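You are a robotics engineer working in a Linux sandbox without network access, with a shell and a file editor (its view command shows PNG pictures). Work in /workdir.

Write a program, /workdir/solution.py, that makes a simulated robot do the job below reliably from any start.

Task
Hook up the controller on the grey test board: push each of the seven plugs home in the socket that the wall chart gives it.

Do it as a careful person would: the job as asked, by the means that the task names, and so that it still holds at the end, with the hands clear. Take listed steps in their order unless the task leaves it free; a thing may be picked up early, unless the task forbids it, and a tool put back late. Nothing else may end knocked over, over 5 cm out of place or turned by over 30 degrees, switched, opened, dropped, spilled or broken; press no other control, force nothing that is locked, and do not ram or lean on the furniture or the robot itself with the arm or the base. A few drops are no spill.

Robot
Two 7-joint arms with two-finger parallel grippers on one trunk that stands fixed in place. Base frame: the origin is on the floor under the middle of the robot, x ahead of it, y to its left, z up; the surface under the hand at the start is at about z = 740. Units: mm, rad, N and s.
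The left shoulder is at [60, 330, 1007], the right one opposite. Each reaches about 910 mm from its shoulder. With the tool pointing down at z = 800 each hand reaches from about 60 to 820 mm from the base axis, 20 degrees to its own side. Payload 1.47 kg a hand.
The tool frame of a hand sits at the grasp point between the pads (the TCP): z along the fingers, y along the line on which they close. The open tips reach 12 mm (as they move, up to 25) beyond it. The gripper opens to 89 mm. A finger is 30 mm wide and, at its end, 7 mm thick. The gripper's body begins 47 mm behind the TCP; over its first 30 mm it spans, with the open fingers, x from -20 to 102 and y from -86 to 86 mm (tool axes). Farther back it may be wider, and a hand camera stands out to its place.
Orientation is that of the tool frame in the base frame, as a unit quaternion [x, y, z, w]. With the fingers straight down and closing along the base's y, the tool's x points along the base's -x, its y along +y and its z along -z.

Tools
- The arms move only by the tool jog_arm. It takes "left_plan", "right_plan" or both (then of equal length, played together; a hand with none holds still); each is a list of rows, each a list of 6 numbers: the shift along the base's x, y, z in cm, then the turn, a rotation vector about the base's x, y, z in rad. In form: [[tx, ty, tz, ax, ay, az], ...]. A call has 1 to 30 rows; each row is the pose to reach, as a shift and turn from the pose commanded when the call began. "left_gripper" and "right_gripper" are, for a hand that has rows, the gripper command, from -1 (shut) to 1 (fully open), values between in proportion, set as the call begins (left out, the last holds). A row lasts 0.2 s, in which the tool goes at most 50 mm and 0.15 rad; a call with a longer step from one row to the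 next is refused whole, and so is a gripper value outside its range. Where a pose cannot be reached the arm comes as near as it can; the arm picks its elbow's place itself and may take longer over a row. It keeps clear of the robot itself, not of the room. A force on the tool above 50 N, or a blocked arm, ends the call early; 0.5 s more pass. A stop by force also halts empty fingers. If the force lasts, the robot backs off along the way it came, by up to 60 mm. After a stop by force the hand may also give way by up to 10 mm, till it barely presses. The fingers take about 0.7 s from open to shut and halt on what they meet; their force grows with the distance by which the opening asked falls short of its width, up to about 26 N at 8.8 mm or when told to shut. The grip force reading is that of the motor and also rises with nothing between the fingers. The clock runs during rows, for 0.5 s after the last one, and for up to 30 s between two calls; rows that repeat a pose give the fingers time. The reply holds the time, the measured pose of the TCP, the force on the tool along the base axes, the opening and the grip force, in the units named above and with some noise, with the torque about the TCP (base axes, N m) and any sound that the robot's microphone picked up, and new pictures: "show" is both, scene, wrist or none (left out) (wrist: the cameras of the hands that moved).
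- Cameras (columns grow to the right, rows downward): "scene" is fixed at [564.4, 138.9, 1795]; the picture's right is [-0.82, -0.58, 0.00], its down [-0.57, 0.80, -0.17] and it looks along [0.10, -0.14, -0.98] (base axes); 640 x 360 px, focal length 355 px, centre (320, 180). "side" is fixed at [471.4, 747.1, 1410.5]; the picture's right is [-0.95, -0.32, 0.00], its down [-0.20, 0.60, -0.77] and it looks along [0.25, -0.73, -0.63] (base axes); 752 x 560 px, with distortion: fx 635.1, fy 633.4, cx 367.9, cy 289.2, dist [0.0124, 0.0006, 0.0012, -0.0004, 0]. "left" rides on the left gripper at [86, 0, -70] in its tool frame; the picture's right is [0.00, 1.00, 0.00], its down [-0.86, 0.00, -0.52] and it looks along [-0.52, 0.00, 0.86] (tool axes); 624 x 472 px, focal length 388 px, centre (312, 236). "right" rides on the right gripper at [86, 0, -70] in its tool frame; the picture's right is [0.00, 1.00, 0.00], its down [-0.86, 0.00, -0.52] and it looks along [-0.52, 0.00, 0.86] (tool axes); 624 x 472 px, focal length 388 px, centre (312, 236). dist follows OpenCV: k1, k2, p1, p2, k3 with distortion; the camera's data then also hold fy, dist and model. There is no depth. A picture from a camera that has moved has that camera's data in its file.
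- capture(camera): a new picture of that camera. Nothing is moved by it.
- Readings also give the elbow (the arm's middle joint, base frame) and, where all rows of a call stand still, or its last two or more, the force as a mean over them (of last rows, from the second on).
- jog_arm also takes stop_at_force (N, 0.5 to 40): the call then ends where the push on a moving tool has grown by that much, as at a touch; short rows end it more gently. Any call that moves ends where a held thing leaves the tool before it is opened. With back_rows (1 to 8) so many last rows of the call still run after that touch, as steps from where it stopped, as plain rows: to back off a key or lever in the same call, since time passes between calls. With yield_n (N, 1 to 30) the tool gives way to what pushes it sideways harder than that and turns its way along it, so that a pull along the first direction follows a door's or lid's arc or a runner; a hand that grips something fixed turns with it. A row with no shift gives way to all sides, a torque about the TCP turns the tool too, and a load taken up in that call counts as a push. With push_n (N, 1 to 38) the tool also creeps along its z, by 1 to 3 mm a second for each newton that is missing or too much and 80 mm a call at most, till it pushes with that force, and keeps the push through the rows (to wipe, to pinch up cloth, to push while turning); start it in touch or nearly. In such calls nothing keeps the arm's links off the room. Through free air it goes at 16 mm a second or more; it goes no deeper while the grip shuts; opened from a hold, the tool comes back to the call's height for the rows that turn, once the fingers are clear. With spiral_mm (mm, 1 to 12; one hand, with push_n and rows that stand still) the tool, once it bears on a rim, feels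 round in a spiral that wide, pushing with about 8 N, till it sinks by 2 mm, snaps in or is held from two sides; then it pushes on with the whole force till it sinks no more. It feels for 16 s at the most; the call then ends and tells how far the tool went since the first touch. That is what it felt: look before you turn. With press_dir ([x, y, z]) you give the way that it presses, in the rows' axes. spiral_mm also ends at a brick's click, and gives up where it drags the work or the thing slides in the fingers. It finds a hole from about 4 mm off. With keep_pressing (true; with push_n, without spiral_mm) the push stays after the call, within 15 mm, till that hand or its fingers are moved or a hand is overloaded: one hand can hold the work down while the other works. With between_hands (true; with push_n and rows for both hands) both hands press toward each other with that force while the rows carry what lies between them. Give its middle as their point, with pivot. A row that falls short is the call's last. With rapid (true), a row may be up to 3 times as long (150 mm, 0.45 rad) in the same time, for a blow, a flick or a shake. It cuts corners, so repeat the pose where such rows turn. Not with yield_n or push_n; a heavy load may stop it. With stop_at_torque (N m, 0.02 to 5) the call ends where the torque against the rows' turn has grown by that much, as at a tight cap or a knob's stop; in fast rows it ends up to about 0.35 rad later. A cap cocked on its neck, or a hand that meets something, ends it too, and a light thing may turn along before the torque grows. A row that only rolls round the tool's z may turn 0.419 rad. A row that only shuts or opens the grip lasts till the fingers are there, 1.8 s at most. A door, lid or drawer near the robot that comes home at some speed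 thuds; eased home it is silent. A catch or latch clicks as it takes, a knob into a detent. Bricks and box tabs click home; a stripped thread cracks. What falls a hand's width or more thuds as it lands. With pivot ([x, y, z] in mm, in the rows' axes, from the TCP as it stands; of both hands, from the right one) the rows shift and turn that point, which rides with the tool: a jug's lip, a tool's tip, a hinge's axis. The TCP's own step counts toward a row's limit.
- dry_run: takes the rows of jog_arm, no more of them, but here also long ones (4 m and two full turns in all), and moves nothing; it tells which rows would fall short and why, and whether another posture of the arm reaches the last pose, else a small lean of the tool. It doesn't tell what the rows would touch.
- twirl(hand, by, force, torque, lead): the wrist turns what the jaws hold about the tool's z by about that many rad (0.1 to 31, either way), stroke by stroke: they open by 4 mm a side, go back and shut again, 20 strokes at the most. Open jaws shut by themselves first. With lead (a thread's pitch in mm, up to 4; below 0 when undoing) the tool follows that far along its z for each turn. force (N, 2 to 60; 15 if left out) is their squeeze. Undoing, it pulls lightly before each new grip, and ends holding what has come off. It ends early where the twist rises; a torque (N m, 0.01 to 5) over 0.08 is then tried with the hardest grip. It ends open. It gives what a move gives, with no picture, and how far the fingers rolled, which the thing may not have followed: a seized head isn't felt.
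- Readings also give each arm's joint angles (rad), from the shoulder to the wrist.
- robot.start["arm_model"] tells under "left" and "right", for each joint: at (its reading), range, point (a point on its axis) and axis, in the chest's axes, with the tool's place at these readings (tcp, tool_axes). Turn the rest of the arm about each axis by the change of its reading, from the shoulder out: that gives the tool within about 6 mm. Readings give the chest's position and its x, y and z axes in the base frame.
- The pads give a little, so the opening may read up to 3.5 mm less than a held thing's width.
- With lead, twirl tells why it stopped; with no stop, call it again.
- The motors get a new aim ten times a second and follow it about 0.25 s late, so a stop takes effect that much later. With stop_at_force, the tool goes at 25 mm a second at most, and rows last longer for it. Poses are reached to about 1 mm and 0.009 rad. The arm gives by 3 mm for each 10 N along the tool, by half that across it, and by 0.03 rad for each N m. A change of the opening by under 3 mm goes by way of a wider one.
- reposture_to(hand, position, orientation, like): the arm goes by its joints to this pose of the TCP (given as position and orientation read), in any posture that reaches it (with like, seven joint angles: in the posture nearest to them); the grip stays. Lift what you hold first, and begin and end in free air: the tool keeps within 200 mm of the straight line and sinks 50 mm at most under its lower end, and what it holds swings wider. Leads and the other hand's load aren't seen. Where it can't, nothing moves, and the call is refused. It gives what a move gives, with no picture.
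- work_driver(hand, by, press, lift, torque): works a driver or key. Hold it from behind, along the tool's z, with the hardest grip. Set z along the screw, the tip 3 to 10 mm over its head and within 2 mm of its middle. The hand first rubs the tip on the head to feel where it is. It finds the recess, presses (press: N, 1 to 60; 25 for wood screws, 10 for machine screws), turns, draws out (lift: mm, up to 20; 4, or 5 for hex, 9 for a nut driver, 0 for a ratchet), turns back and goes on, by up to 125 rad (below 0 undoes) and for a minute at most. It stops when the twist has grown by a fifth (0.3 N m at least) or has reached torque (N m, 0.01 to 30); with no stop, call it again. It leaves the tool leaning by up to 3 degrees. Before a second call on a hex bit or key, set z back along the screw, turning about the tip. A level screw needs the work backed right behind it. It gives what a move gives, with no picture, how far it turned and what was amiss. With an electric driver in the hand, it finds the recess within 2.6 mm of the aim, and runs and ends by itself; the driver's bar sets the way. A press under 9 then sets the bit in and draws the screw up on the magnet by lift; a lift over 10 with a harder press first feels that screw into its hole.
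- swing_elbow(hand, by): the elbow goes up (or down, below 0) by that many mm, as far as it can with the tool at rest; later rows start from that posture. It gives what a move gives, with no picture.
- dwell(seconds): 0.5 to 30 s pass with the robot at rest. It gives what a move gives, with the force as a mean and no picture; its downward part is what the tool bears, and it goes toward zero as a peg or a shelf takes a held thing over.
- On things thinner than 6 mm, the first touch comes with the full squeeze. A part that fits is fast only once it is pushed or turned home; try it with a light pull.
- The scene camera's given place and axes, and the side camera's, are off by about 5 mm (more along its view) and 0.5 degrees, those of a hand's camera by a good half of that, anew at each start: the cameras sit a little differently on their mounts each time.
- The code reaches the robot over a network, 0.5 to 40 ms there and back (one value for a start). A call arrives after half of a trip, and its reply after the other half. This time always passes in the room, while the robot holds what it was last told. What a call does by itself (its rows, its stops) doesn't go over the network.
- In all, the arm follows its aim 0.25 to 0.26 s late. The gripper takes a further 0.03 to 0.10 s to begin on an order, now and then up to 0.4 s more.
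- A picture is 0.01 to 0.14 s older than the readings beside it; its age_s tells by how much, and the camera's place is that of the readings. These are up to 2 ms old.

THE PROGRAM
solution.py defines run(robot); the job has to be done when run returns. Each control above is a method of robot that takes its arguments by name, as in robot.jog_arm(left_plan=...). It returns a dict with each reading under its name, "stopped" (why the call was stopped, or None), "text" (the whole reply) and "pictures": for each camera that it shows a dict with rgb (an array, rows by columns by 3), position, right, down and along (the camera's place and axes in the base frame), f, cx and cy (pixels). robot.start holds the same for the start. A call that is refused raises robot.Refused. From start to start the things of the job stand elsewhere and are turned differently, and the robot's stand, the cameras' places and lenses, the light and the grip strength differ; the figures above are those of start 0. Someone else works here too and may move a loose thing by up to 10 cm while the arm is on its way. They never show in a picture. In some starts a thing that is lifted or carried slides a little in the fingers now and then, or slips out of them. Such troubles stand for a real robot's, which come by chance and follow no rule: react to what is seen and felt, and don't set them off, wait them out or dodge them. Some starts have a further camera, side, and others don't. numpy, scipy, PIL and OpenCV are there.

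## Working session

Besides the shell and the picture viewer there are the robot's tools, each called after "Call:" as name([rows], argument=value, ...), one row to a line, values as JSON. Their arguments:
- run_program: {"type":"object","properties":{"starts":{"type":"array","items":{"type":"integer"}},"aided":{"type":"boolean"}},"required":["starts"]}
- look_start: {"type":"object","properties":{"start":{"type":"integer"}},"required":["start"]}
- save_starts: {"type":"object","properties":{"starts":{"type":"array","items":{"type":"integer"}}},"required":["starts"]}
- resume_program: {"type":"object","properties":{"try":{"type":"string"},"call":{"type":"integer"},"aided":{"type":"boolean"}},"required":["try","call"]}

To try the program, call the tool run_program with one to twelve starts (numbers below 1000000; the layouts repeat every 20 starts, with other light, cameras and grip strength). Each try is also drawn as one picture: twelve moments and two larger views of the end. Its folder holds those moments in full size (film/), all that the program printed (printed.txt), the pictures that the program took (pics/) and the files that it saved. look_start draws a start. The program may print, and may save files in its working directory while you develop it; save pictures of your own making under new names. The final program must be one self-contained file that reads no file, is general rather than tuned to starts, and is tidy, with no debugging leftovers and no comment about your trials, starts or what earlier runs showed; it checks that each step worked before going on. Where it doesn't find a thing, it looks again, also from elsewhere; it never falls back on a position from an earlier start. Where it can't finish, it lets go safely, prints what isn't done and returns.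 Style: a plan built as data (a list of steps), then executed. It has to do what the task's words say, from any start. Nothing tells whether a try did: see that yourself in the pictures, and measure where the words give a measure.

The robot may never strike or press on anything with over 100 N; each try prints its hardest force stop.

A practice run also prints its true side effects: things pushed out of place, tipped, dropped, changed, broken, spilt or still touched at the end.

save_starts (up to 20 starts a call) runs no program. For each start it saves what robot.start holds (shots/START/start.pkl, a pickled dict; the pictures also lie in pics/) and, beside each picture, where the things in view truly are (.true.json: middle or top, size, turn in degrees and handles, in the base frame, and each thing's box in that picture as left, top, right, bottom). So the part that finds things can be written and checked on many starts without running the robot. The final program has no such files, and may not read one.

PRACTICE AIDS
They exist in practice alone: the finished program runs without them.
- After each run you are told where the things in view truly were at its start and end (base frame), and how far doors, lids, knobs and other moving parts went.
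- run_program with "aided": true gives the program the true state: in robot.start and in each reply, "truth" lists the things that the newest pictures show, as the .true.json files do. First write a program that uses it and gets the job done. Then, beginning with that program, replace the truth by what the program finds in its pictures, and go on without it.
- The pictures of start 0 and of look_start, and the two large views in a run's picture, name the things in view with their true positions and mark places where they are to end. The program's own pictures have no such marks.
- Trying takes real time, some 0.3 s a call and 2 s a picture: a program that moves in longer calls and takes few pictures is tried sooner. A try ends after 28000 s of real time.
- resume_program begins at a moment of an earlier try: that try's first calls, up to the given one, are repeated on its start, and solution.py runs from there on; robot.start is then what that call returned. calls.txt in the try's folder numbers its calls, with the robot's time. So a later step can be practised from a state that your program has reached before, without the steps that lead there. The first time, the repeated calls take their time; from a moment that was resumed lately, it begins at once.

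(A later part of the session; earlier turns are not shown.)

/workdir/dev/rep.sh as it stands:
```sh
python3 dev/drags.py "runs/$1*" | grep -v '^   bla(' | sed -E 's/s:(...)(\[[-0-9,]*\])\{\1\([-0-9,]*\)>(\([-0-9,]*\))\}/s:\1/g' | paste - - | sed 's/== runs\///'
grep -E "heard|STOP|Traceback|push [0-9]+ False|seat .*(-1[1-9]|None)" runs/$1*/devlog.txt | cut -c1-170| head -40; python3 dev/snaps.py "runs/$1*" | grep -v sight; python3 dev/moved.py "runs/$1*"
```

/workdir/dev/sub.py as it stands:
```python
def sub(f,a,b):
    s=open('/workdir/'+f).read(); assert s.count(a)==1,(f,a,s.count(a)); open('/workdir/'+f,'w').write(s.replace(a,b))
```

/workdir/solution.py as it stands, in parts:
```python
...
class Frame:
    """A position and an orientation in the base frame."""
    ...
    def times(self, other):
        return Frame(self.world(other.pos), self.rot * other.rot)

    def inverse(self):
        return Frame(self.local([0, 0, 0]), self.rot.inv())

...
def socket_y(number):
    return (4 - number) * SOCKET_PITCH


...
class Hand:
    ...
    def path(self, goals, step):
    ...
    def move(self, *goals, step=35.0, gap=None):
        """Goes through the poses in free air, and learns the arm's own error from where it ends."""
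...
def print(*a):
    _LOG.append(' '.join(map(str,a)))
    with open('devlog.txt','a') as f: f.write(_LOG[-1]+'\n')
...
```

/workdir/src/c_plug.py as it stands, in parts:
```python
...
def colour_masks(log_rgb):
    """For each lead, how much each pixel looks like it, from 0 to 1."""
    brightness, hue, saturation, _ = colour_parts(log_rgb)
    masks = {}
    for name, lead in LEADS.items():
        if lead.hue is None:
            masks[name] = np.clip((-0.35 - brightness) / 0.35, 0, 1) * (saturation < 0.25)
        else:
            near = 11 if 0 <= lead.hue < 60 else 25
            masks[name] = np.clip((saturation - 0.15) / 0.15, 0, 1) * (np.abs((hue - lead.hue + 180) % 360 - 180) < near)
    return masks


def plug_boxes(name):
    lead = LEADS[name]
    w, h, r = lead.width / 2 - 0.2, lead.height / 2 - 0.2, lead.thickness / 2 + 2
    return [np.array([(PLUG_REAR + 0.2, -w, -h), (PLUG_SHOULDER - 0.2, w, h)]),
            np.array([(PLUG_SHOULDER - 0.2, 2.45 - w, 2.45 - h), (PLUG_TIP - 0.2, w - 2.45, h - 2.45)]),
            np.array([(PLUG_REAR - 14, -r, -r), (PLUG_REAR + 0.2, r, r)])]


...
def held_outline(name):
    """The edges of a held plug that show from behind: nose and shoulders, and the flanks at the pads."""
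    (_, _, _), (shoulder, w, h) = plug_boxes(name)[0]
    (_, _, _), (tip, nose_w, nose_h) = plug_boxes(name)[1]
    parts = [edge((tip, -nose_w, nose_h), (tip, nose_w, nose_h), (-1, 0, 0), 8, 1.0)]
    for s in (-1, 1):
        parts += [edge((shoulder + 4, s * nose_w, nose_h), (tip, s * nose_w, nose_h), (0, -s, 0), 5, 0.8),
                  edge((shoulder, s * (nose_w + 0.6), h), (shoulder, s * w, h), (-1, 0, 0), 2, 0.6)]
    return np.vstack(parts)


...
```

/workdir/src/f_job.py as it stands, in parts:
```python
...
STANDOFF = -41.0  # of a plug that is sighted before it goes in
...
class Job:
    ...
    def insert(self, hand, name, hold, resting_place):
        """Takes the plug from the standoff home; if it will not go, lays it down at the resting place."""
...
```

```bash
cd /workdir && cat src/f_job.py
```

```text
# ---------------------------------------------------------------- the job

OVERVIEW = (-133, 0, 256)  # of the TCP, in the rail frame
OTHER_VIEWS = [(-183, 110, 256), (-183, -110, 256), (-83, 130, 256), (-83, -130, 256)]
SAFE_HEIGHT = 125.0  # of the TCP over the mouths: the finger tips clear everything on the board
CLOSE_HEIGHT = 110.0  # for a close look
CARRY_LIFT = 45.0
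STANDOFF = -41.0  # of a plug that is sighted before it goes in
PUSHES = ((0.8, 22), (2.5, 24), (-1.2, 26), (4.5, 28), (-3.0, 28))  # height over the mouth's middle, and force
HARDEST_PUSH = 30
MOST_PROUD = 2.8  # how far out of its socket a plug that is home may seem
GRIPS = (-11, -8, -15, -19)  # of the TCP along the plug; the fingers end short of the shoulder
ENTRIES = (*range(-75, -20, 5), *range(0, 70, 5))  # from where the fingers may slide to a grip
TIPS_LOW, TIPS_HIGH = 2.8, 6.5  # over the board; high tips pass over a lead that lies flat
MOST_FAILURES = 7  # for one plug
MOST_STEPS = 60

Grip = namedtuple("Grip", "entry along height draw play", defaults=(0, 9))
Hold = namedtuple("Hold", "plug in_hand backwards")


class Job:
    def __init__(self, robot):
        self.robot = robot
        self.left, self.right = self.hands = Hand(robot, "left"), Hand(robot, "right")
        self.active = self.rail = self.sockets = self.planner = None
        self.offered, self.latched, self.seated, self.loose, self.leads = set(), set(), {}, {}, {}
        self.moved, self.failed, self.tried = Counter(), Counter(), {name: [] for name in LEADS}

    def attempt(self, step):
        """Carries out one step; True if it worked."""
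        try:
            getattr(self, step.action)(*(item for item in step[1:] if item is not None))
        except (StepFailed, self.robot.Refused) as trouble:
            print(f"{step.action}: {trouble}")
            return False
        return True

    # -- moving about

    def rise(self, hand):
        climb = (self.rail.pos[2] if self.rail else BENCH_HEIGHT + 24) + SAFE_HEIGHT - hand.aim.pos[2]
        if climb > 20:
            top = tool_pose(hand.aim.pos + [0, 0, climb], wrap(hand.aim.yaw + np.pi))
            hand.move(Frame(hand.aim.pos + [0, 0, min(climb, 40)], top.rot),
                      top.shifted([min(hand.spare_reach(top.pos) - 12, 0), 0, 0]))

    def park(self, hand):
        self.let_go(hand)
        hand.travel(tool_pose([500, hand.side * 340, BENCH_HEIGHT + 280]))

    def use(self, hand):
        """Takes the other hand out of the way and brings this one over the board."""
        if self.active is not hand:
            self.park(self.right if hand is self.left else self.left)
            self.active = hand
            self.rise(hand)
            hand.travel(self.viewing_pose(hand))

    def viewing_pose(self, hand, place=OVERVIEW):
        return tool_pose(hand.within_reach(self.rail.world(place)), self.rail.yaw)

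    def look_from(self, hand, place=OVERVIEW):
        self.rise(hand)
        hand.move(self.viewing_pose(hand, place), gap=FULL_GAP)
        return hand.look()

    def reach(self, hand, *poses):
        """The least spare reach of a hand that carries a plug between these (x, y, yaw) of the rail frame."""
        places = [self.rail.world(np.multiply(pose, [1, 1, 0]) + [GRIPS[0], 0, 50]) for pose in poses]
        return np.min(np.broadcast_arrays(*map(hand.spare_reach, places)), axis=0) - 999 * hand.jammed

    def can_carry(self, *poses):
        return np.maximum(self.reach(self.left, *poses), self.reach(self.right, *poses)) > 10

    def best_hand(self, *poses):
        hand = max(self.hands, key=lambda hand: min(self.reach(hand, *poses), 40) + 15 * (hand is self.active))
        if self.reach(hand, *poses) < 10:
            hand = max(self.hands, key=lambda hand: self.reach(hand, *poses))
        self.use(hand)
        return hand

    def flat(self, plug):
        return np.array([*self.rail.local(plug.pos)[:2], wrap(plug.yaw - self.rail.yaw)])

    @staticmethod
    def lying(hand, name, pose):
        return hand.rail.times(Frame([*pose[:2], LEADS[name].height / 2 - MOUTH_HEIGHT], pose[2]))

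    # -- getting to know the place

    def find_sockets(self):
        guesses = guess_rails(View(self.robot.start["pictures"]["scene"]), 1)
        guesses += [Frame([x, y, guesses[0].pos[2]], 0.0) for x in (700, 620) for y in (50, -50, 150, -150)]
        for guess in guesses:
            self.rail = guess
            hand = self.left if guess.pos[1] > 0 else self.right
            self.use(hand)
            self.rail = find_rail(self.look_from(hand))
            if self.rail:
                return
        raise StepFailed("the row of sockets was not found")

    def read_chart(self):
        hand = self.active
        for back, sideways, height, pitch in ((-90, 0, 240, 0.95), (-120, 40, 300, 0.8), (-60, -40, 200, 1.05)):
            hand.move(tool_pose(self.rail.world([back, sideways, height]), self.rail.yaw, pitch))
            self.sockets = read_chart(hand.look(), self.rail)
            if self.sockets:
                break
        hand.travel(self.viewing_pose(hand))
        if not self.sockets:
            raise StepFailed("the wall chart could not be read")
        self.planner = Planner(self.sockets, self.can_carry)

    def calibrate(self, hand):
        """Finds this hand's camera error and the sockets as this arm sees and feels them."""
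        self.use(hand)
        views = [self.look_from(hand)]
        for yaw, pitch, height in ((0.7, 0.0, 125), (0.0, 0.3, 110), (0.0, 0.0, 110)):
            pos = hand.within_reach(self.rail.world([-30, hand.side * 50, height]), 25)
            hand.move(tool_pose(pos, self.rail.yaw + hand.side * yaw, pitch))
            views.append(hand.look())
        rail, _, share = calibrate(views, find_rail(views[0]) or self.rail)
        if share < 0.3:
            raise StepFailed("the sockets did not match in the hand's pictures")
        board = self.feel_board(hand, TopView(views[0], rail, np.arange(-200, 0, 1.0), np.arange(-180, 180, 1.0)))
        rail, mount, share = calibrate(views, rail, board + MOUTH_HEIGHT)
        if share < 0.45:
            raise StepFailed("what the hand saw and what it felt do not agree")
        self.rail, hand.rail, hand.mount = rail, rail, mount

    def feel_board(self, hand, top):
        """Touches a bare spot of the board with the finger tips and returns its height."""
        bare = (top.clear > 0) & ~top.leads & (top.white < 0.6)
        room = cv2.distanceTransform(np.pad(bare, 1).astype(np.uint8), cv2.DIST_L2, 3)[1:-1, 1:-1] * top.step
        spots = top.rail.world(top.cells * [1, 1, 0]) + [0, 0, finger_tip(0) - MOUTH_HEIGHT]
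        merit = np.minimum(room, 32) - 0.02 * np.abs(top.cells[..., 1] - hand.side * 50)
        spot = tool_pose(spots.reshape(-1, 3)[np.argmax(merit - 99 * (hand.spare_reach(spots) < 30))], top.rail.yaw)
        hand.move(spot.shifted([0, 0, 100]), spot.shifted([0, 0, 25]), step=25, gap=0)
        touched = hand.touches(spot.shifted([0, 0, 7]), 4, 4) or hand.touches(spot.shifted([0, 0, -10]), 1, 3)
        height = hand.tool.pos[2] + PAD_GIVE
        self.rise(hand)
        if not touched or abs(height - spot.pos[2]) > 6:
            raise StepFailed("the board was not where it was seen")
        return height - finger_tip(0)

    def unseen(self):
        """Black comes last, as shadows and dark parts can look like its lead."""
        return sorted((name for name in LEADS if name not in {**self.seated, **self.loose}), key="black".__eq__)

    def home(self):
        return self.latched & set(self.seated)

    def survey(self):
        """Finds each plug, in its socket or on the board; looks from elsewhere for those not seen."""
        last_seen = {name: (*self.flat(plug)[:2] + [10, 0], CLOSE_HEIGHT) for name, plug in self.loose.items()}
        self.seated, self.loose, self.leads = {}, {}, {}
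        for place in [OVERVIEW] + OTHER_VIEWS:
            if self.unseen():
                self.attempt(Step("search", place))
        for name, place in last_seen.items():
            if name in self.unseen():
                self.attempt(Step("search", place))

    def search(self, place):
        hand = self.active if place == OVERVIEW else self.best_hand([*place[:2], 0])
        top = TopView(self.look_from(hand, place), hand.rail, np.arange(-280, 10, 1.0), np.arange(-300, 280, 1.0))
        for name in self.unseen():
            self.leads[name] = top.lead_points(name)
            if name in self.offered and (plug := top.find_seated(name, self.sockets[name])):
                self.seated[name] = plug
        for name in self.unseen():
            if name not in self.latched or top.shows_socket(self.sockets[name]):
                if plug := top.find_plug(name, {**self.seated, **self.loose}):
                    self.loose[name] = plug
                    self.latched.discard(name)

    def close_look(self, hand, name):
        """Looks at the plug from just above, and follows it if it has been moved."""
        for _ in range(3):
            x, y, _ = self.flat(self.loose[name])
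            top = TopView(self.look_from(hand, (x + 10, y, CLOSE_HEIGHT)), hand.rail,
                          np.arange(x - 90, x + 70, 0.5), np.arange(y - 110, y + 110, 0.5))
            plug = top.find_plug(name, self.seated)
            if plug is None:
                break
            shift, self.loose[name] = np.linalg.norm(plug.pos - self.loose[name].pos), plug
            if shift < 25:
                return top
        raise StepFailed(f"the {name} plug is not where it was")

    # -- taking and leaving a plug

    def crowding(self, top, name, along):
        """What it costs to bring the fingers down at this place along the plug."""
        plug, half = self.loose[name], LEADS[name].width / 2
        beside, pressed, across = top.leads_at(name, plug, along - 18, along + 18)
        place = self.flat(plug.shifted(along * plug.axes[:, 0]))
        fingers = Frame([*place[:2], 0], place[2])
        others = [plug_points(other, self.flat(frame)) for other, frame in {**self.seated, **self.loose}.items()
                  if other != name]
        near = np.abs(fingers.local(np.pad(np.vstack([[(999, 999)], *others]), ((0, 0), (0, 1)))))
        blocked = np.any((near[:, 0] < 19) & (near[:, 1] < half + FINGER_ROOM))
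        corners = fingers.world(grid([-15, 15], [-half - FINGER_ROOM, half + FINGER_ROOM], [0]))
        outside = corners[:, 0].max() > -5 or corners[:, 1].max() > MOTOR_FACE - 8
        return 3 * beside + 12 * pressed + 40 * across + 5 * blocked + 20 * outside

    def choose_grip(self, top, name):
        """The grip with most room.  Where none has room, the fingers come down before or behind the
        plug and slide along it, which pushes a lead that lies across it out of their way."""
        plug, tried, options = self.loose[name], self.tried[name], []
        draw = -35 * (top.leads_at(name, plug, 0, PLUG_TIP)[2] > 0.05)
        for rank, along in enumerate(GRIPS):
            height = TIPS_HIGH if top.leads_at(name, plug, along - 17, along + 17)[0] > 0.01 else TIPS_LOW
            options.append((0.1 * rank, Grip(along, along, height, draw)))
        for entry in ENTRIES:
            along, draw = (GRIPS[2], entry - 5) if entry < 0 else (GRIPS[0], min(entry, -45 - self.flat(plug)[0]))
            options.append((1 + 0.012 * abs(entry - along), Grip(entry, along, TIPS_HIGH, draw)))
        _, grip = min((cost + self.crowding(top, name, grip.entry) + 0.9 * sum(abs(grip.entry - e) < 6 for e in tried),
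                       grip) for cost, grip in options)
        tried.append(grip.entry)
        return grip if len(tried) % 2 else grip._replace(play=5.5)

    def grasp(self, hand, name, plug, grip):
        lead = LEADS[name]
        yaw, backwards = hand.yaw_for(plug)
        entry, goal = (tool_pose(plug.world([along, 0, grip.height - lead.height / 2 + finger_tip(lead.width)]), yaw)
                       for along in (grip.entry, grip.along))
        opening = lead.width + grip.play + 30 * abs(np.sin(yaw - plug.yaw))
        hand.move(entry.shifted([0, 0, 86 + self.rail.pos[2] - plug.pos[2]]), gap=opening)
        hand.jammed = abs(hand.gap - opening) > 8
        if hand.jammed:
            raise StepFailed(f"the {hand.name} gripper does not open")
        hand.move(entry.shifted([0, 0, 35]), step=20)
        if hand.touches(entry, 3, 4):
            if hand.tool.pos[2] - entry.pos[2] + grip.height > TIPS_HIGH - 1:
                raise StepFailed(f"a finger met something beside the {name} plug")
            hand.jog([hand.aim.shifted([0, 0, 1.2])])
        if grip.entry != grip.along and hand.touches(goal, 4, 7):
            raise StepFailed(f"the fingers could not slide up to the {name} plug")
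        hand.set_gap(0)
        if abs(hand.gap - lead.width) > 1.5:
            raise StepFailed(f"the {name} plug is not between the fingers")
        x, _, z = hand.tool.local(plug.pos)
        in_hand = Frame([x, 0, z], FINGERS_DOWN * turn(np.pi * backwards))
        return Hold(hand.tool.times(in_hand), in_hand, backwards)

    def take(self, hand, name):
        """Takes a loose plug and draws it out from under what lies on it.  One that could be had only
        backwards or by a long slide is laid down again, to be taken well; then None is returned."""
        grip = self.choose_grip(self.close_look(hand, name), name)
        hold = self.grasp(hand, name, self.loose[name], grip)
        self.tried[name].clear()
        if grip.draw:
            hold = hold._replace(plug=hold.plug.shifted(grip.draw * hold.plug.axes[:, 0] * [1, 1, 0]))
            self.carry(hand, name, hold, hold.plug, 1.5, 1.5)
        if hold.backwards:
            self.put_down(hand, name, hold, Frame(hold.plug.pos, self.rail.yaw), 12)
        elif abs(grip.entry - grip.along) > 16:
            self.put_down(hand, name, hold, hold.plug, 0)
        else:
            return hold

    def carry(self, hand, name, hold, goal, lift, stop_over=0.0):
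        """Lifts the held plug, takes it across and lowers it to `stop_over` above the goal."""
        end, gap = goal.times(hold.in_hand.inverse()), hand.gap
        start, level = hand.aim, hand.aim.pos[2] + lift
        hand.move(start.shifted([0, 0, min(lift, 7)]), start.shifted([0, 0, lift]),
                  end.shifted([0, 0, level - end.pos[2]]), end.shifted([0, 0, min(stop_over, level - end.pos[2])]),
                  step=14)
        if hand.gap < gap - 2:
            raise StepFailed(f"the {name} plug slipped out of the fingers")
        return end

    def put_down(self, hand, name, hold, goal, lift):
        end = self.carry(hand, name, hold, goal, lift, 12)
        hand.touches(end.shifted([0, 0, -0.5]), 2, 3)
        self.let_go(hand)

    def let_go(self, hand):
        """Opens a little, and again just over the plug, which its lead may twist fast between the fingers."""
        if hand.gap < 40:
            hand.set_gap(max(hand.gap, 12) + 9)
            hand.move(hand.aim.shifted([0, 0, 17]), step=9)
            hand.set_gap(hand.gap + 10)
        self.rise(hand)

    def withdraw(self, hand):
        """After a failed step: lowers what the hand may hold till it rests, and lets go."""
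        height = hand.aim.pos[2] - finger_tip(hand.gap) - (self.rail.pos[2] - MOUTH_HEIGHT)
        if hand.holding and height > TIPS_HIGH + 3:
            hand.touches(hand.aim.shifted([0, 0, TIPS_LOW - height]), 3, 3)
        self.let_go(hand)

    # -- the steps

    def set_aside(self, name, spot):
        hand = self.best_hand(self.flat(self.loose[name]), spot)
        hold = self.take(hand, name)
        if hold:
            self.moved[name] += 1
            self.put_down(hand, name, hold, self.lying(hand, name, spot), CARRY_LIFT / 2)

    def plug_in(self, name, number):
        hand = self.best_hand(self.flat(self.loose[name]), self.planner.mouths[name])
        hold = self.take(hand, name)
        if hold:
            self.carry(hand, name, hold, hand.rail.times(Frame([STANDOFF, socket_y(number), 0], 0.0)), CARRY_LIFT)
            self.insert(hand, name, hold, Frame(hold.plug.pos, hold.plug.yaw))

    def insert(self, hand, name, hold, resting_place):
        """Takes the plug from the standoff home; if it will not go, lays it down at the resting place."""
        self.offered.add(name)
        standoff = hand.aim
        ready = standoff.shifted(16 * hand.rail.axes[:, 0] + self.sight(hand, name, hold))
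        for height, force in PUSHES:
            hand.move(ready.shifted([0, 0, height]), step=5)
            if self.push_home(hand, name, force):
                return
        hand.move(standoff, step=8)
        self.put_down(hand, name, hold, resting_place, CARRY_LIFT / 2)
        raise StepFailed(f"the {name} plug would not go into socket {self.sockets[name]}")

    def sight(self, hand, name, hold):
        """The shift that puts the held plug's nose in line with its socket, from a picture of both."""
        view, tool = hand.look(), hand.tool
        view.clear[:] = 1
        nose, nose_share = fit_edges([view], lambda *_: held_outline(name), tool.times(hold.in_hand).shifted,
                                     [0, 0, 0], [2, 1, 0.05], (9, 5, 2.5, 2))
        socket, socket_share = fit_edges([view], lambda *_: socket_edges(self.sockets[name]), hand.rail.shifted,
                                         [0, 0, 0], [0.05, 1, 1], (5, 3, 2))
        return socket * [0, 1, 0] * (socket_share > 0.35) - nose * (nose_share > 0.45)

    def push_home(self, hand, name, force):
        """Pushes the held plug straight in and tries it with a light pull; if it is fast, lets go and
        returns True.  One that is fast without a snap may be only wedged, and is pushed again."""
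        ahead, gap = hand.rail.axes[:, 0], hand.gap
        hand.touches(hand.aim.shifted(32 * ahead), 1.2, force)
        snapped, pushed = "snap" in hand.reply["text"], hand.tool
        hand.touches(Frame(pushed.pos - 9 * ahead, hand.aim.rot), 0.6, 4 if snapped else 10)
        if hand.gap < gap - 2:
            raise StepFailed(f"the {name} plug left the fingers at the socket")
        if (pushed.pos - hand.tool.pos) @ ahead > 4:
            return False
        if not snapped and force < HARDEST_PUSH:
            return self.push_home(hand, name, HARDEST_PUSH)
        self.latched.add(name)
        self.let_go(hand)
        return True

    def press_home(self, name, number):
        """For a plug that sits in its socket but is not home."""
        hand, plug = self.best_hand(self.planner.mouths[name]), self.seated[name]
        self.rise(hand)
        plug = hand.rail.times(Frame([self.flat(plug)[0], socket_y(number), 0], 0.0))
        hold = self.grasp(hand, name, plug, Grip(GRIPS[2], GRIPS[2], 0.0))
        if not self.push_home(hand, name, HARDEST_PUSH):
            hand.move(hand.rail.times(Frame([STANDOFF, socket_y(number), 0], 0.0)).times(hold.in_hand.inverse()), step=5)
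            self.insert(hand, name, hold, self.lying(hand, name, [-100, socket_y(number), 0]))

    def inspect(self):
        """Looks down on the row from steeply above, where it shows if a plug stands proud."""
        unchecked = self.home()
        for y in (0, 90, -90):
            if unchecked:
                hand = self.best_hand([-30, y, 0])
                top = TopView(self.look_from(hand, (-30, y, OVERVIEW[2])), hand.rail,
                              np.arange(-110, 10, 0.5), np.arange(-190, 190, 0.5))
                for name in [name for name in unchecked if top.shows_socket(self.sockets[name])]:
                    unchecked.remove(name)
                    plug = top.find_seated(name, self.sockets[name])
                    if not plug or hand.rail.local(plug.pos)[0] < -PLUG_SHOULDER - MOST_PROUD:
                        self.latched.remove(name)
                        self.failed[name] += 2

    # -- the whole

    def make_plan(self):
        hopeful = [name for name in LEADS if self.failed[name] < MOST_FAILURES and name not in self.home()]
        loose = {name: self.flat(self.loose[name]) for name in hopeful if name in self.loose}
        return ([Step("press_home", name, self.sockets[name]) for name in hopeful if name in self.seated]
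                + self.planner.plan(loose, self.leads, self.moved, self.failed) + [Step("inspect")])

    def went_as_planned(self, step, home):
        """Looks at the board; True if the step's plug is where it should be and the others have stayed."""
        expected = {name: self.flat(plug) for name, plug in self.loose.items() if name != step.subject}
        if step.action == "set_aside":
            expected[step.subject] = step.target
        elif step.subject:
            home = home | {step.subject}
        self.survey()
        return (home == self.home() and set(expected) == set(self.loose)
                and all(np.linalg.norm((self.flat(self.loose[name]) - pose) * [1, 1, 30]) < 10
                        for name, pose in expected.items()))

    def prepare(self):
        """Finds the sockets, reads the chart, calibrates the hands and finds the plugs; True if all worked."""
        steps = [Step("find_sockets"), Step("read_chart"), Step("calibrate", self.left),
                 Step("calibrate", self.right), Step("survey")]
        return all(any(self.attempt(step) for _ in range(4)) for step in steps)

    def wire_up(self):
        """Follows the plan while the board bears it out, and plans anew when it does not."""
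        plan = self.make_plan()
        for _ in range(MOST_STEPS):
            if not plan:
                return
            step, home = plan.pop(0), self.home()
            if not self.attempt(step):
                self.failed[step.subject] += 1
                self.attempt(Step("withdraw", self.active))
            if not self.went_as_planned(step, home):
                plan = self.make_plan()

    def finish(self):
        """Leaves the hands open and clear of the board, and tells what is not done."""
        for hand in sorted(self.hands, key=lambda hand: hand is not self.active):
            self.attempt(Step("park", hand))
        missing = [name for name in LEADS if name not in self.home()]
        print("Not plugged in: " + ", ".join(missing) if missing else "All seven plugs are home.")


def run(robot):
    job = Job(robot)
    try:
        if job.prepare():
            job.wire_up()
    finally:
        job.finish()
```

```bash
cd /workdir && cat > /tmp/tidy.py <<'EOF'
import sys
sys.path.insert(0,'dev')
from sub import sub
sub('src/c_plug.py','''            masks[name] = np.clip((saturation - 0.15) / 0.15, 0, 1) * (np.abs((hue - lead.hue + 180) % 360 - 180) < near)
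''','''            off_hue = np.abs((hue - lead.hue + 180) % 360 - 180)
            masks[name] = np.clip((saturation - 0.15) / 0.15, 0, 1) * (off_hue < near)
''')
sub('src/f_job.py','''            hand.move(hand.rail.times(Frame([STANDOFF, socket_y(number), 0], 0.0)).times(hold.in_hand.inverse()), step=5)
''','''            standoff = hand.rail.times(Frame([STANDOFF, socket_y(number), 0], 0.0))
            hand.move(standoff.times(hold.in_hand.inverse()), step=5)
''')
sub('src/c_plug.py','''    (_, _, _), (shoulder, w, h) = plug_boxes(name)[0]
    (_, _, _), (tip, nose_w, nose_h) = plug_boxes(name)[1]
''','''    body, nose, _ = plug_boxes(name)
    (shoulder, w, h), (tip, nose_w, nose_h) = body[1], nose[1]
''')
EOF
python /tmp/tidy.py && cat src/*.py > solution.py && python -m py_compile solution.py && awk 'length>120' solution.py; python - <<'EOF'
import ast,re,collections
src=open('/workdir/solution.py').read()
t=ast.parse(src)
defs=[]
for n in ast.walk(t):
    if isinstance(n,(ast.FunctionDef,ast.ClassDef)): defs.append(n.name)
    if isinstance(n,(ast.Import,ast.ImportFrom)):
        defs+= [a.asname or a.name for a in n.names]
for n in t.body:
    if isinstance(n,ast.Assign):
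        for x in ast.walk(n.targets[0]):
            if isinstance(x,ast.Name): defs.append(x.id)
for d in defs:
    c=len(re.findall(r'\b'+re.escape(d)+r'\b',src))
    if c<2: print('unused?',d)
# self attrs
for a in set(re.findall(r'self\.(\w+)',src)):
    if len(re.findall(r'\.'+a+r'\b',src))<2 and ('def '+a) not in src: print('attr once',a)
print(re.findall(r'truth|open\(|devlog|debug',src))
EOF
sh dev/rep.sh 016 | tail -60
```

```text
unused? run
[]
016_start200	   s:gre s:yel RED !plug_in: INJECTED drop at 0.43{red(-96,177,2)>(-84,145,23)} s:bla[-50,-188,0] !set_aside: INJECTED drop at 0.94{bla(-47,-188,-1)>(-49,-190,2)} s:blu s:ora BLA ORA !plug_in: INJECTED drop at 0.89{ora(-114,-96,23)>(-42,-30,24)} RED !plug_in: INJECTED drop at 0.31{red(-84,145,23)>(-79,128,21)} ORA BLU PUR RED YEL GRE GRE
016_start201	   s:gre s:yel[-125,88,0] !set_aside: INJECTED drop at 0.20{yel(-68,103,-2)>(-75,101,-3)} s:pur s:ora BLA ORA BLU PUR !plug_in: INJECTED drop at 0.03{pur(-173,-22,10)>(-158,-18,14)} YEL !plug_in: INJECTED drop at 0.28{yel(-75,101,-3)>(-62,83,-5)} YEL RED GRE !plug_in: INJECTED drop at 0.94{gre(-164,23,-13)>(-52,130,43)} GRE PUR PUR
016_start202	   s:yel s:gre s:yel[-138,112,0] !set_aside: INJECTED drop at 0.11{yel(-62,98,6)>(-73,107,5)} s:yel s:bla[-100,-162,0] !set_aside: INJECTED drop at 0.52{bla(-106,-167,5)>(-102,-168,-3)} RED s:blu BLA ORA BLU !plug_in: INJECTED drop at 0.64{blu(-124,-63,-3)>(-72,-116,-44)} YEL GRE BLU{blu(-72,-115,-44)>(-56,-128,-47)} BLU PUR PUR
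016_start203	   s:gre s:yel RED YEL GRE BLA ORA !plug_in: INJECTED drop at 0.04{ora(-119,-118,-9)>(-115,-113,-10)} ORA BLU PUR PUR
016_start206	   s:pur s:yel RED !plug_in: INJECTED drop at 0.35{red(-119,134,2)>(-100,115,20)} s:bla s:blu[-125,-50,0] !set_aside: INJECTED drop at 0.12{blu(-85,-49,9)>(-88,-49,10)} s:blu[-125,-50,0] !set_aside: INJECTED drop at 0.93{blu(-88,-49,10)>(-120,-47,14)} s:ora BLA !plug_in: INJECTED drop at 0.82{bla(-72,-188,-1)>(-54,-117,-8)} RED YEL GRE BLA ORA BLU PUR PUR
016_start208	   s:yel[-47,47,0]{red(-87,171,-2)>(-82,166,15) yel(-61,113,-3)>(-67,79,-15)} s:gre s:yel RED YEL GRE !plug_in: INJECTED drop at 0.03{gre(-150,49,-13)>(-138,49,-17)} s:pur[-125,-12,0] !set_aside: INJECTED drop at 0.55{pur(-82,-19,14)>(-105,-14,13)} s:blu[-125,-62,0] !set_aside: INJECTED drop at 0.62{blu(-68,-69,10)>(-98,-63,12)} BLA BLU !plug_in: INJECTED drop at 0.11{blu(-98,-62,14)>(-91,-67,14)} s:blu ORA GRE BLU PUR PUR
016_start210	   s:gre s:gre[-162,50,0] !set_aside: INJECTED drop at 0.29{gre(-59,74,8)>(-87,64,7)} RED s:pur[-125,0,0] !set_aside: INJECTED drop at 0.63{pur(-83,-16,8)>(-104,-6,10)} s:blu s:ora BLA !plug_in: INJECTED drop at 0.76{bla(-99,-187,0)>(-74,-112,-26)} BLA ORA BLU !plug_in: INJECTED drop at 0.79{blu(-125,-63,2)>(-57,-122,-30)} GRE{gre(-86,64,7)>(-65,66,6) yel(-104,88,-4)>(-114,83,-18)} GRE YEL BLU{blu(-57,-121,-30)>(-56,-122,-32)} BLU{blu(-56,-122,-32)>(-52,-126,-33)} BLU{blu(-52,-126,-33)>(-52,-126,-34)} BLU{blu(-52,-126,-34)>(-48,-129,-39)} BLU{blu(-48,-129,-39)>(-48,-129,-36)} BLU{blu(-48,-129,-36)>(-45,-131,-37)} BLU PUR PUR
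016_start213	   s:ora s:gre s:yel RED !plug_in: INJECTED drop at 0.59{red(-59,166,6)>(-52,144,13)} s:bla s:pur BLA ORA !plug_in: INJECTED drop at 0.17{ora(-141,-144,7)>(-126,-119,3)} RED YEL GRE ORA BLU PUR PUR
016_start216	   s:yel s:gre[-150,50,0] !set_aside: INJECTED drop at 0.46{gre(-93,49,-4)>(-105,46,-5)} RED YEL s:pur s:ora BLA ORA BLU PUR GRE GRE
016_start219	   s:yel RED YEL GRE s:pur[-125,-12,0] !set_aside: INJECTED drop at 0.53{pur(-92,-14,8)>(-108,-13,6)} s:blu s:ora BLA !plug_in: INJECTED drop at 0.95{bla(-66,-147,1)>(-43,-111,-19)} BLA ORA BLU !plug_in: INJECTED drop at 0.29{blu(-123,-62,9)>(-94,-85,-1)} BLU PUR PUR
runs/016_start201/devlog.txt:    push 261 False [ 3.8  0.2 -1.1]   | [-3.3  0.7 -0.6]  nostop
runs/016_start213/devlog.txt:    push 186 False [11.1 -0.6  2.2]   | [ 2.  -0.6  3. ]  nostop
runs/016_start213/devlog.txt:    seat red -11.5
runs/016_start219/devlog.txt:    push 76 False [ 4.5 -0.7  2.3]   | [-4.7 -0.3  2.3]  nostop
runs/016_start219/devlog.txt:    push 243 False [ 9.9  1.1 -7.1]   | [  1.3   2.9 -12.7]  nostop
Counter({('True', True): 70, ('False', False): 4})
```

Call:
run_program(starts=[300,301,302,303,304,305,306,307,308,309])

```text
start 300: the program ran to its end; ended at 384 s after 232 calls; force stops 0; side effects: none; picture: runs/017_start300/film.png
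truly, at the start (base frame, mm): red lead middle [625.0, 239.0, 749.0]; red lead plug middle [601.0, 217.0, 751.0], turned -88.0 degrees; yellow lead middle [562.0, 212.0, 751.0]; yellow lead plug middle [625.0, 130.0, 751.0], turned -101.0 degrees; green lead middle [486.0, 192.0, 749.0]; green lead plug middle [546.0, 85.0, 750.0], turned -97.0 degrees; purple lead middle [497.0, -91.0, 750.0]; purple lead plug middle [558.0, 43.0, 750.0], turned -88.0 degrees; blue lead middle [566.0, -103.0, 749.0]; blue lead plug middle [630.0, 13.0, 750.0], turned -90.0 degrees; orange lead middle [587.0, -155.0, 752.0]; orange lead plug middle [631.0, -86.0, 750.0], turned -90.0 degrees; black lead middle [662.0, -166.0, 751.0]; black lead plug middle [652.0, -148.0, 750.0], turned -91.0 degrees; lithium cell middle [533.0, -377.0, 775.0], turned -90.0 degrees; yellow nut driver middle [558.0, 463.0, 809.0], turned -90.0 degrees
truly, at the end (base frame, mm): red lead middle [653.0, 192.0, 754.0]; red lead plug middle [689.0, 132.0, 765.0], turned -90.0 degrees; yellow lead middle [598.0, 171.0, 755.0]; yellow lead plug middle [689.0, 86.0, 765.0], turned -90.0 degrees; green lead middle [553.0, 213.0, 755.0]; green lead plug middle [689.0, 178.0, 765.0], turned -90.0 degrees; purple lead middle [555.0, -99.0, 754.0]; purple lead plug middle [689.0, -6.0, 765.0], turned -90.0 degrees; blue lead middle [578.0, -147.0, 752.0]; blue lead plug middle [689.0, -98.0, 765.0], turned -90.0 degrees; orange lead middle [633.0, -84.0, 761.0]; orange lead plug middle [689.0, 40.0, 765.0], turned -90.0 degrees; black lead middle [676.0, -106.0, 754.0]; black lead plug middle [689.0, -52.0, 765.0], turned -90.0 degrees; yellow nut driver middle [558.0, 463.0, 809.0], turned -90.0 degrees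; lithium cell middle [533.0, -377.0, 775.0], turned -90.0 degrees
All seven plugs are home.

start 301: the program ran to its end; ended at 419 s after 258 calls; force stops 0; side effects: none; picture: runs/017_start301/film.png
truly, at the start (base frame, mm): red lead middle [627.0, 236.0, 749.0]; red lead plug middle [613.0, 215.0, 751.0], turned -79.0 degrees; yellow lead middle [562.0, 210.0, 751.0]; yellow lead plug middle [630.0, 143.0, 751.0], turned -92.0 degrees; green lead middle [521.0, 184.0, 750.0]; green lead plug middle [614.0, 80.0, 750.0], turned -101.0 degrees; purple lead middle [509.0, -96.0, 750.0]; purple lead plug middle [598.0, 31.0, 750.0], turned -78.0 degrees; blue lead middle [539.0, -128.0, 747.0]; blue lead plug middle [582.0, -16.0, 750.0], turned -79.0 degrees; orange lead middle [586.0, -139.0, 752.0]; orange lead plug middle [616.0, -54.0, 750.0], turned -100.0 degrees; black lead middle [664.0, -161.0, 751.0]; black lead plug middle [660.0, -129.0, 750.0], turned -86.0 degrees; lithium cell middle [533.0, -377.0, 775.0], turned -90.0 degrees; lithium cell middle [599.0, -377.0, 775.0], turned -90.0 degrees
truly, at the end (base frame, mm): red lead middle [652.0, 191.0, 753.0]; red lead plug middle [689.0, 132.0, 765.0], turned -90.0 degrees; yellow lead middle [598.0, 169.0, 754.0]; yellow lead plug middle [689.0, 86.0, 764.0], turned -90.0 degrees; green lead middle [553.0, 212.0, 754.0]; green lead plug middle [689.0, 178.0, 765.0], turned -90.0 degrees; purple lead middle [556.0, -98.0, 755.0]; purple lead plug middle [689.0, -6.0, 765.0], turned -90.0 degrees; blue lead middle [579.0, -145.0, 751.0]; blue lead plug middle [689.0, -98.0, 764.0], turned -90.0 degrees; orange lead middle [636.0, -86.0, 760.0]; orange lead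 plug middle [689.0, 40.0, 765.0], turned -90.0 degrees; black lead middle [674.0, -110.0, 754.0]; black lead plug middle [689.0, -52.0, 765.0], turned -90.0 degrees; yellow nut driver middle [558.0, 463.0, 809.0], turned -90.0 degrees; lithium cell middle [533.0, -377.0, 775.0], turned -90.0 degrees
calibrate: the board was not where it was seen
All seven plugs are home.

start 302: the program ran to its end; ended at 390 s after 232 calls; force stops 0; side effects: none; picture: runs/017_start302/film.png
truly, at the start (base frame, mm): red lead middle [619.0, 244.0, 750.0]; red lead plug middle [574.0, 222.0, 751.0], turned -87.0 degrees; yellow lead middle [551.0, 226.0, 751.0]; yellow lead plug middle [606.0, 165.0, 751.0], turned -89.0 degrees; green lead middle [508.0, 196.0, 750.0]; green lead plug middle [602.0, 105.0, 750.0], turned -101.0 degrees; purple lead middle [493.0, -99.0, 750.0]; purple lead plug middle [566.0, 27.0, 750.0], turned -81.0 degrees; blue lead middle [564.0, -101.0, 751.0]; blue lead plug middle [624.0, 14.0, 750.0], turned -92.0 degrees; orange lead middle [571.0, -151.0, 752.0]; orange lead plug middle [572.0, -63.0, 750.0], turned -93.0 degrees; black lead middle [646.0, -155.0, 752.0]; black lead plug middle [592.0, -128.0, 750.0], turned -84.0 degrees; yellow nut driver middle [558.0, 463.0, 809.0], turned -90.0 degrees; long nut middle [423.0, 508.0, 747.0], turned -90.0 degrees
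truly, at the end (base frame, mm): red lead middle [654.0, 205.0, 754.0]; red lead plug middle [689.0, 132.0, 765.0], turned -90.0 degrees; yellow lead middle [598.0, 168.0, 755.0]; yellow lead plug middle [689.0, 86.0, 765.0], turned -90.0 degrees; green lead middle [554.0, 211.0, 755.0]; green lead plug middle [689.0, 178.0, 765.0], turned -90.0 degrees; purple lead middle [556.0, -98.0, 754.0]; purple lead plug middle [689.0, -6.0, 765.0], turned -90.0 degrees; blue lead middle [578.0, -146.0, 751.0]; blue lead plug middle [689.0, -98.0, 765.0], turned -90.0 degrees; orange lead middle [635.0, -87.0, 759.0]; orange lead plug middle [689.0, 40.0, 765.0], turned -90.0 degrees; black lead middle [675.0, -124.0, 755.0]; black lead plug middle [689.0, -51.0, 765.0], turned -90.0 degrees; yellow nut driver middle [558.0, 463.0, 809.0], turned -90.0 degrees; lithium cell middle [533.0, -377.0, 775.0], turned -90.0 degrees
All seven plugs are home.

start 303: the program ran to its end; ended at 335 s after 202 calls; force stops 0; side effects: none; picture: runs/017_start303/film.png
truly, at the start (base frame, mm): red lead middle [632.0, 334.0, 749.0]; red lead plug middle [633.0, 306.0, 751.0], turned -84.0 degrees; yellow lead middle [564.0, 305.0, 751.0]; yellow lead plug middle [632.0, 226.0, 751.0], turned -99.0 degrees; green lead middle [501.0, 288.0, 750.0]; green lead plug middle [579.0, 188.0, 750.0], turned -94.0 degrees; purple lead middle [508.0, 7.0, 750.0]; purple lead plug middle [591.0, 137.0, 750.0], turned -83.0 degrees; blue lead middle [545.0, -16.0, 747.0]; blue lead plug middle [589.0, 98.0, 750.0], turned -91.0 degrees; orange lead middle [573.0, -54.0, 753.0]; orange lead plug middle [580.0, 22.0, 750.0], turned -98.0 degrees; black lead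 middle [659.0, -62.0, 751.0]; black lead plug middle [642.0, -37.0, 750.0], turned -86.0 degrees; lithium cell middle [533.0, -277.0, 775.0], turned -90.0 degrees; lithium cell middle [599.0, -277.0, 775.0], turned -90.0 degrees
truly, at the end (base frame, mm): red lead middle [652.0, 289.0, 754.0]; red lead plug middle [689.0, 232.0, 765.0], turned -90.0 degrees; yellow lead middle [598.0, 269.0, 756.0]; yellow lead plug middle [689.0, 186.0, 765.0], turned -90.0 degrees; green lead middle [553.0, 312.0, 755.0]; green lead plug middle [689.0, 278.0, 765.0], turned -90.0 degrees; purple lead middle [555.0, 1.0, 755.0]; purple lead plug middle [689.0, 94.0, 765.0], turned -90.0 degrees; blue lead middle [578.0, -49.0, 751.0]; blue lead plug middle [689.0, 2.0, 765.0], turned -90.0 degrees; orange lead middle [638.0, 16.0, 761.0]; orange lead plug middle [689.0, 140.0, 765.0], turned -90.0 degrees; black lead middle [675.0, -9.0, 754.0]; black lead plug middle [689.0, 48.0, 765.0], turned -90.0 degrees; lithium cell middle [533.0, -341.0, 775.0], turned -90.0 degrees; lithium cell middle [533.0, -277.0, 775.0], turned -90.0 degrees
All seven plugs are home.

start 304: the program ran to its end; ended at 372 s after 223 calls; force stops 0; side effects: none; picture: runs/017_start304/film.png
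truly, at the start (base frame, mm): red lead middle [626.0, 218.0, 749.0]; red lead plug middle [605.0, 177.0, 751.0], turned -83.0 degrees; yellow lead middle [543.0, 212.0, 751.0]; yellow lead plug middle [579.0, 136.0, 751.0], turned -91.0 degrees; green lead middle [488.0, 194.0, 749.0]; green lead plug middle [555.0, 97.0, 750.0], turned -93.0 degrees; purple lead middle [517.0, -93.0, 750.0]; purple lead plug middle [609.0, 37.0, 750.0], turned -76.0 degrees; blue lead middle [555.0, -124.0, 747.0]; blue lead plug middle [626.0, -29.0, 750.0], turned -88.0 degrees; orange lead middle [571.0, -152.0, 753.0]; orange lead plug middle [569.0, -64.0, 750.0], turned -91.0 degrees; black lead middle [654.0, -139.0, 751.0]; black lead plug middle [627.0, -97.0, 750.0], turned -93.0 degrees; lithium cell middle [533.0, -377.0, 775.0], turned -90.0 degrees; lithium cell middle [599.0, -377.0, 775.0], turned -90.0 degrees
truly, at the end (base frame, mm): red lead middle [652.0, 195.0, 753.0]; red lead plug middle [689.0, 132.0, 765.0], turned -90.0 degrees; yellow lead middle [598.0, 168.0, 754.0]; yellow lead plug middle [689.0, 86.0, 764.0], turned -90.0 degrees; green lead middle [553.0, 212.0, 754.0]; green lead plug middle [689.0, 178.0, 765.0], turned -90.0 degrees; purple lead middle [556.0, -98.0, 755.0]; purple lead plug middle [689.0, -6.0, 765.0], turned -90.0 degrees; blue lead middle [579.0, -144.0, 751.0]; blue lead plug middle [689.0, -98.0, 765.0], turned -90.0 degrees; orange lead middle [637.0, -86.0, 761.0]; orange lead plug middle [689.0, 40.0, 765.0], turned -90.0 degrees; black lead middle [673.0, -116.0, 754.0]; black lead plug middle [687.0, -51.0, 766.0], turned -90.0 degrees; yellow nut driver middle [558.0, 463.0, 809.0], turned -90.0 degrees;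 lithium cell middle [533.0, -377.0, 775.0], turned -90.0 degrees
All seven plugs are home.

start 305: the program ran to its end; ended at 353 s after 218 calls; force stops 0; side effects: none; picture: runs/017_start305/film.png
truly, at the start (base frame, mm): red lead middle [621.0, 216.0, 749.0]; red lead plug middle [573.0, 172.0, 751.0], turned -91.0 degrees; yellow lead middle [540.0, 201.0, 751.0]; yellow lead plug middle [563.0, 118.0, 751.0], turned -89.0 degrees; green lead middle [501.0, 182.0, 750.0]; green lead plug middle [568.0, 70.0, 750.0], turned -95.0 degrees; purple lead middle [518.0, -97.0, 750.0]; purple lead plug middle [619.0, 21.0, 750.0], turned -79.0 degrees; blue lead middle [532.0, -128.0, 748.0]; blue lead plug middle [559.0, -12.0, 750.0], turned -82.0 degrees; orange lead middle [579.0, -150.0, 752.0]; orange lead plug middle [596.0, -61.0, 750.0], turned -98.0 degrees; black lead middle [657.0, -165.0, 751.0]; black lead plug middle [636.0, -150.0, 750.0], turned -85.0 degrees; yellow nut driver middle [558.0, 463.0, 809.0], turned -90.0 degrees; lithium cell middle [533.0, -377.0, 775.0], turned -90.0 degrees
truly, at the end (base frame, mm): red lead middle [654.0, 204.0, 753.0]; red lead plug middle [689.0, 132.0, 765.0], turned -90.0 degrees; yellow lead middle [598.0, 169.0, 756.0]; yellow lead plug middle [689.0, 86.0, 765.0], turned -90.0 degrees; green lead middle [553.0, 213.0, 755.0]; green lead plug middle [689.0, 178.0, 765.0], turned -90.0 degrees; purple lead middle [556.0, -98.0, 754.0]; purple lead plug middle [689.0, -6.0, 765.0], turned -90.0 degrees; blue lead middle [578.0, -148.0, 752.0]; blue lead plug middle [689.0, -98.0, 765.0], turned -90.0 degrees; orange lead middle [637.0, -88.0, 756.0]; orange lead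 plug middle [689.0, 40.0, 765.0], turned -90.0 degrees; black lead middle [676.0, -104.0, 756.0]; black lead plug middle [689.0, -52.0, 765.0], turned -90.0 degrees; yellow nut driver middle [558.0, 463.0, 809.0], turned -90.0 degrees; lithium cell middle [533.0, -377.0, 775.0], turned -90.0 degrees
All seven plugs are home.

start 306: the program ran to its end; ended at 390 s after 238 calls; force stops 0; side effects: none; picture: runs/017_start306/film.png
truly, at the start (base frame, mm): red lead middle [622.0, 117.0, 749.0]; red lead plug middle [579.0, 74.0, 751.0], turned -89.0 degrees; yellow lead middle [553.0, 105.0, 751.0]; yellow lead plug middle [604.0, 27.0, 751.0], turned -91.0 degrees; green lead middle [488.0, 93.0, 749.0]; green lead plug middle [553.0, -12.0, 750.0], turned -99.0 degrees; purple lead middle [526.0, -186.0, 750.0]; purple lead plug middle [618.0, -59.0, 750.0], turned -89.0 degrees; blue lead middle [552.0, -222.0, 747.0]; blue lead plug middle [613.0, -109.0, 750.0], turned -79.0 degrees; orange lead middle [587.0, -258.0, 752.0]; orange lead plug middle [632.0, -199.0, 750.0], turned -102.0 degrees; black lead middle [655.0, -264.0, 751.0]; black lead plug middle [626.0, -244.0, 750.0], turned -86.0 degrees; yellow nut driver middle [558.0, 363.0, 809.0], turned -90.0 degrees; lithium cell middle [533.0, -477.0, 775.0], turned -90.0 degrees
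truly, at the end (base frame, mm): red lead middle [653.0, 101.0, 754.0]; red lead plug middle [689.0, 32.0, 765.0], turned -89.0 degrees; yellow lead middle [598.0, 68.0, 756.0]; yellow lead plug middle [689.0, -14.0, 765.0], turned -90.0 degrees; green lead middle [554.0, 112.0, 755.0]; green lead plug middle [689.0, 78.0, 765.0], turned -90.0 degrees; purple lead middle [555.0, -199.0, 754.0]; purple lead plug middle [689.0, -106.0, 765.0], turned -90.0 degrees; blue lead middle [578.0, -248.0, 751.0]; blue lead plug middle [689.0, -198.0, 765.0], turned -90.0 degrees; orange lead middle [633.0, -185.0, 760.0]; orange lead plug middle [689.0, -60.0, 765.0], turned -90.0 degrees; black lead middle [675.0, -208.0, 755.0]; black lead plug middle [689.0, -152.0, 765.0], turned -90.0 degrees; yellow nut driver middle [558.0, 363.0, 809.0], turned -90.0 degrees; lithium cell middle [533.0, -477.0, 775.0], turned -90.0 degrees
All seven plugs are home.

start 307: the program ran to its end; ended at 332 s after 204 calls; force stops 0; side effects: none; picture: runs/017_start307/film.png
truly, at the start (base frame, mm): red lead middle [627.0, 232.0, 749.0]; red lead plug middle [613.0, 200.0, 751.0], turned -84.0 degrees; yellow lead middle [539.0, 209.0, 751.0]; yellow lead plug middle [565.0, 124.0, 751.0], turned -96.0 degrees; green lead middle [500.0, 187.0, 750.0]; green lead plug middle [573.0, 80.0, 750.0], turned -99.0 degrees; purple lead middle [498.0, -97.0, 750.0]; purple lead plug middle [574.0, 24.0, 750.0], turned -88.0 degrees; blue lead middle [531.0, -129.0, 747.0]; blue lead plug middle [558.0, -19.0, 750.0], turned -85.0 degrees; orange lead middle [587.0, -143.0, 752.0]; orange lead plug middle [624.0, -65.0, 750.0], turned -98.0 degrees; black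 lead middle [652.0, -147.0, 751.0]; black lead plug middle [619.0, -109.0, 750.0], turned -86.0 degrees; yellow nut driver middle [558.0, 463.0, 809.0], turned -90.0 degrees; lithium cell middle [533.0, -377.0, 775.0], turned -90.0 degrees
truly, at the end (base frame, mm): red lead middle [652.0, 193.0, 754.0]; red lead plug middle [689.0, 132.0, 765.0], turned -90.0 degrees; yellow lead middle [598.0, 168.0, 755.0]; yellow lead plug middle [689.0, 86.0, 765.0], turned -90.0 degrees; green lead middle [553.0, 212.0, 755.0]; green lead plug middle [689.0, 178.0, 765.0], turned -90.0 degrees; purple lead middle [556.0, -98.0, 754.0]; purple lead plug middle [689.0, -6.0, 765.0], turned -90.0 degrees; blue lead middle [578.0, -148.0, 751.0]; blue lead plug middle [689.0, -98.0, 765.0], turned -90.0 degrees; orange lead middle [633.0, -85.0, 761.0]; orange lead plug middle [689.0, 40.0, 765.0], turned -90.0 degrees; black lead middle [674.0, -114.0, 755.0]; black lead plug middle [689.0, -52.0, 765.0], turned -90.0 degrees; yellow nut driver middle [558.0, 463.0, 809.0], turned -90.0 degrees; lithium cell middle [533.0, -377.0, 775.0], turned -90.0 degrees
All seven plugs are home.

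start 308: the program ran to its end; ended at 398 s after 246 calls; force stops 0; side effects: none; picture: runs/017_start308/film.png
truly, at the start (base frame, mm): red lead middle [627.0, 238.0, 749.0]; red lead plug middle [611.0, 212.0, 751.0], turned -92.0 degrees; yellow lead middle [564.0, 217.0, 751.0]; yellow lead plug middle [636.0, 153.0, 751.0], turned -93.0 degrees; green lead middle [504.0, 194.0, 750.0]; green lead plug middle [592.0, 97.0, 750.0], turned -101.0 degrees; purple lead middle [516.0, -99.0, 750.0]; purple lead plug middle [617.0, 22.0, 750.0], turned -76.0 degrees; blue lead middle [556.0, -128.0, 747.0]; blue lead plug middle [630.0, -28.0, 750.0], turned -79.0 degrees; orange lead middle [573.0, -155.0, 753.0]; orange lead plug middle [581.0, -70.0, 750.0], turned -92.0 degrees; black lead middle [658.0, -141.0, 751.0]; black lead plug middle [642.0, -98.0, 750.0], turned -89.0 degrees; lithium cell middle [533.0, -377.0, 775.0], turned -90.0 degrees; lithium cell middle [599.0, -377.0, 775.0], turned -90.0 degrees
truly, at the end (base frame, mm): red lead middle [653.0, 189.0, 754.0]; red lead plug middle [689.0, 132.0, 765.0], turned -90.0 degrees; yellow lead middle [598.0, 169.0, 756.0]; yellow lead plug middle [689.0, 86.0, 765.0], turned -90.0 degrees; green lead middle [554.0, 211.0, 755.0]; green lead plug middle [689.0, 178.0, 765.0], turned -90.0 degrees; purple lead middle [556.0, -97.0, 755.0]; purple lead plug middle [689.0, -6.0, 765.0], turned -90.0 degrees; blue lead middle [579.0, -144.0, 751.0]; blue lead plug middle [689.0, -98.0, 765.0], turned -90.0 degrees; orange lead middle [637.0, -86.0, 761.0]; orange lead plug middle [689.0, 40.0, 765.0], turned -90.0 degrees; black lead middle [674.0, -112.0, 754.0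]; black lead plug middle [689.0, -51.0, 765.0], turned -90.0 degrees; yellow nut driver middle [558.0, 463.0, 809.0], turned -90.0 degrees; lithium cell middle [533.0, -377.0, 775.0], turned -90.0 degrees
All seven plugs are home.

start 309: the program ran to its end; ended at 388 s after 230 calls; force stops 0; side effects: none; picture: runs/017_start309/film.png
truly, at the start (base frame, mm): red lead middle [619.0, 227.0, 749.0]; red lead plug middle [567.0, 200.0, 751.0], turned -81.0 degrees; yellow lead middle [547.0, 214.0, 751.0]; yellow lead plug middle [591.0, 144.0, 751.0], turned -87.0 degrees; green lead middle [498.0, 185.0, 750.0]; green lead plug middle [565.0, 75.0, 750.0], turned -96.0 degrees; purple lead middle [496.0, -100.0, 750.0]; purple lead plug middle [574.0, 17.0, 750.0], turned -88.0 degrees; blue lead middle [547.0, -129.0, 747.0]; blue lead plug middle [604.0, -16.0, 750.0], turned -81.0 degrees; orange lead middle [571.0, -166.0, 753.0]; orange lead plug middle [581.0, -97.0, 750.0], turned -95.0 degrees; black lead middle [649.0, -167.0, 751.0]; black lead plug middle [602.0, -148.0, 750.0], turned -81.0 degrees; lithium cell middle [533.0, -377.0, 775.0], turned -90.0 degrees; lithium cell middle [599.0, -377.0, 775.0], turned -90.0 degrees
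truly, at the end (base frame, mm): red lead middle [654.0, 206.0, 753.0]; red lead plug middle [689.0, 132.0, 765.0], turned -90.0 degrees; yellow lead middle [598.0, 168.0, 756.0]; yellow lead plug middle [689.0, 86.0, 765.0], turned -90.0 degrees; green lead middle [553.0, 213.0, 755.0]; green lead plug middle [689.0, 178.0, 765.0], turned -90.0 degrees; purple lead middle [556.0, -98.0, 754.0]; purple lead plug middle [689.0, -6.0, 765.0], turned -90.0 degrees; blue lead middle [578.0, -150.0, 751.0]; blue lead plug middle [689.0, -98.0, 765.0], turned -90.0 degrees; orange lead middle [636.0, -84.0, 759.0]; orange lead plug middle [689.0, 40.0, 765.0], turned -90.0 degrees; black lead middle [676.0, -119.0, 755.0]; black lead plug middle [689.0, -52.0, 765.0], turned -90.0 degrees; yellow nut driver middle [558.0, 463.0, 809.0], turned -90.0 degrees; lithium cell middle [533.0, -377.0, 775.0], turned -90.0 degrees
All seven plugs are home.
```

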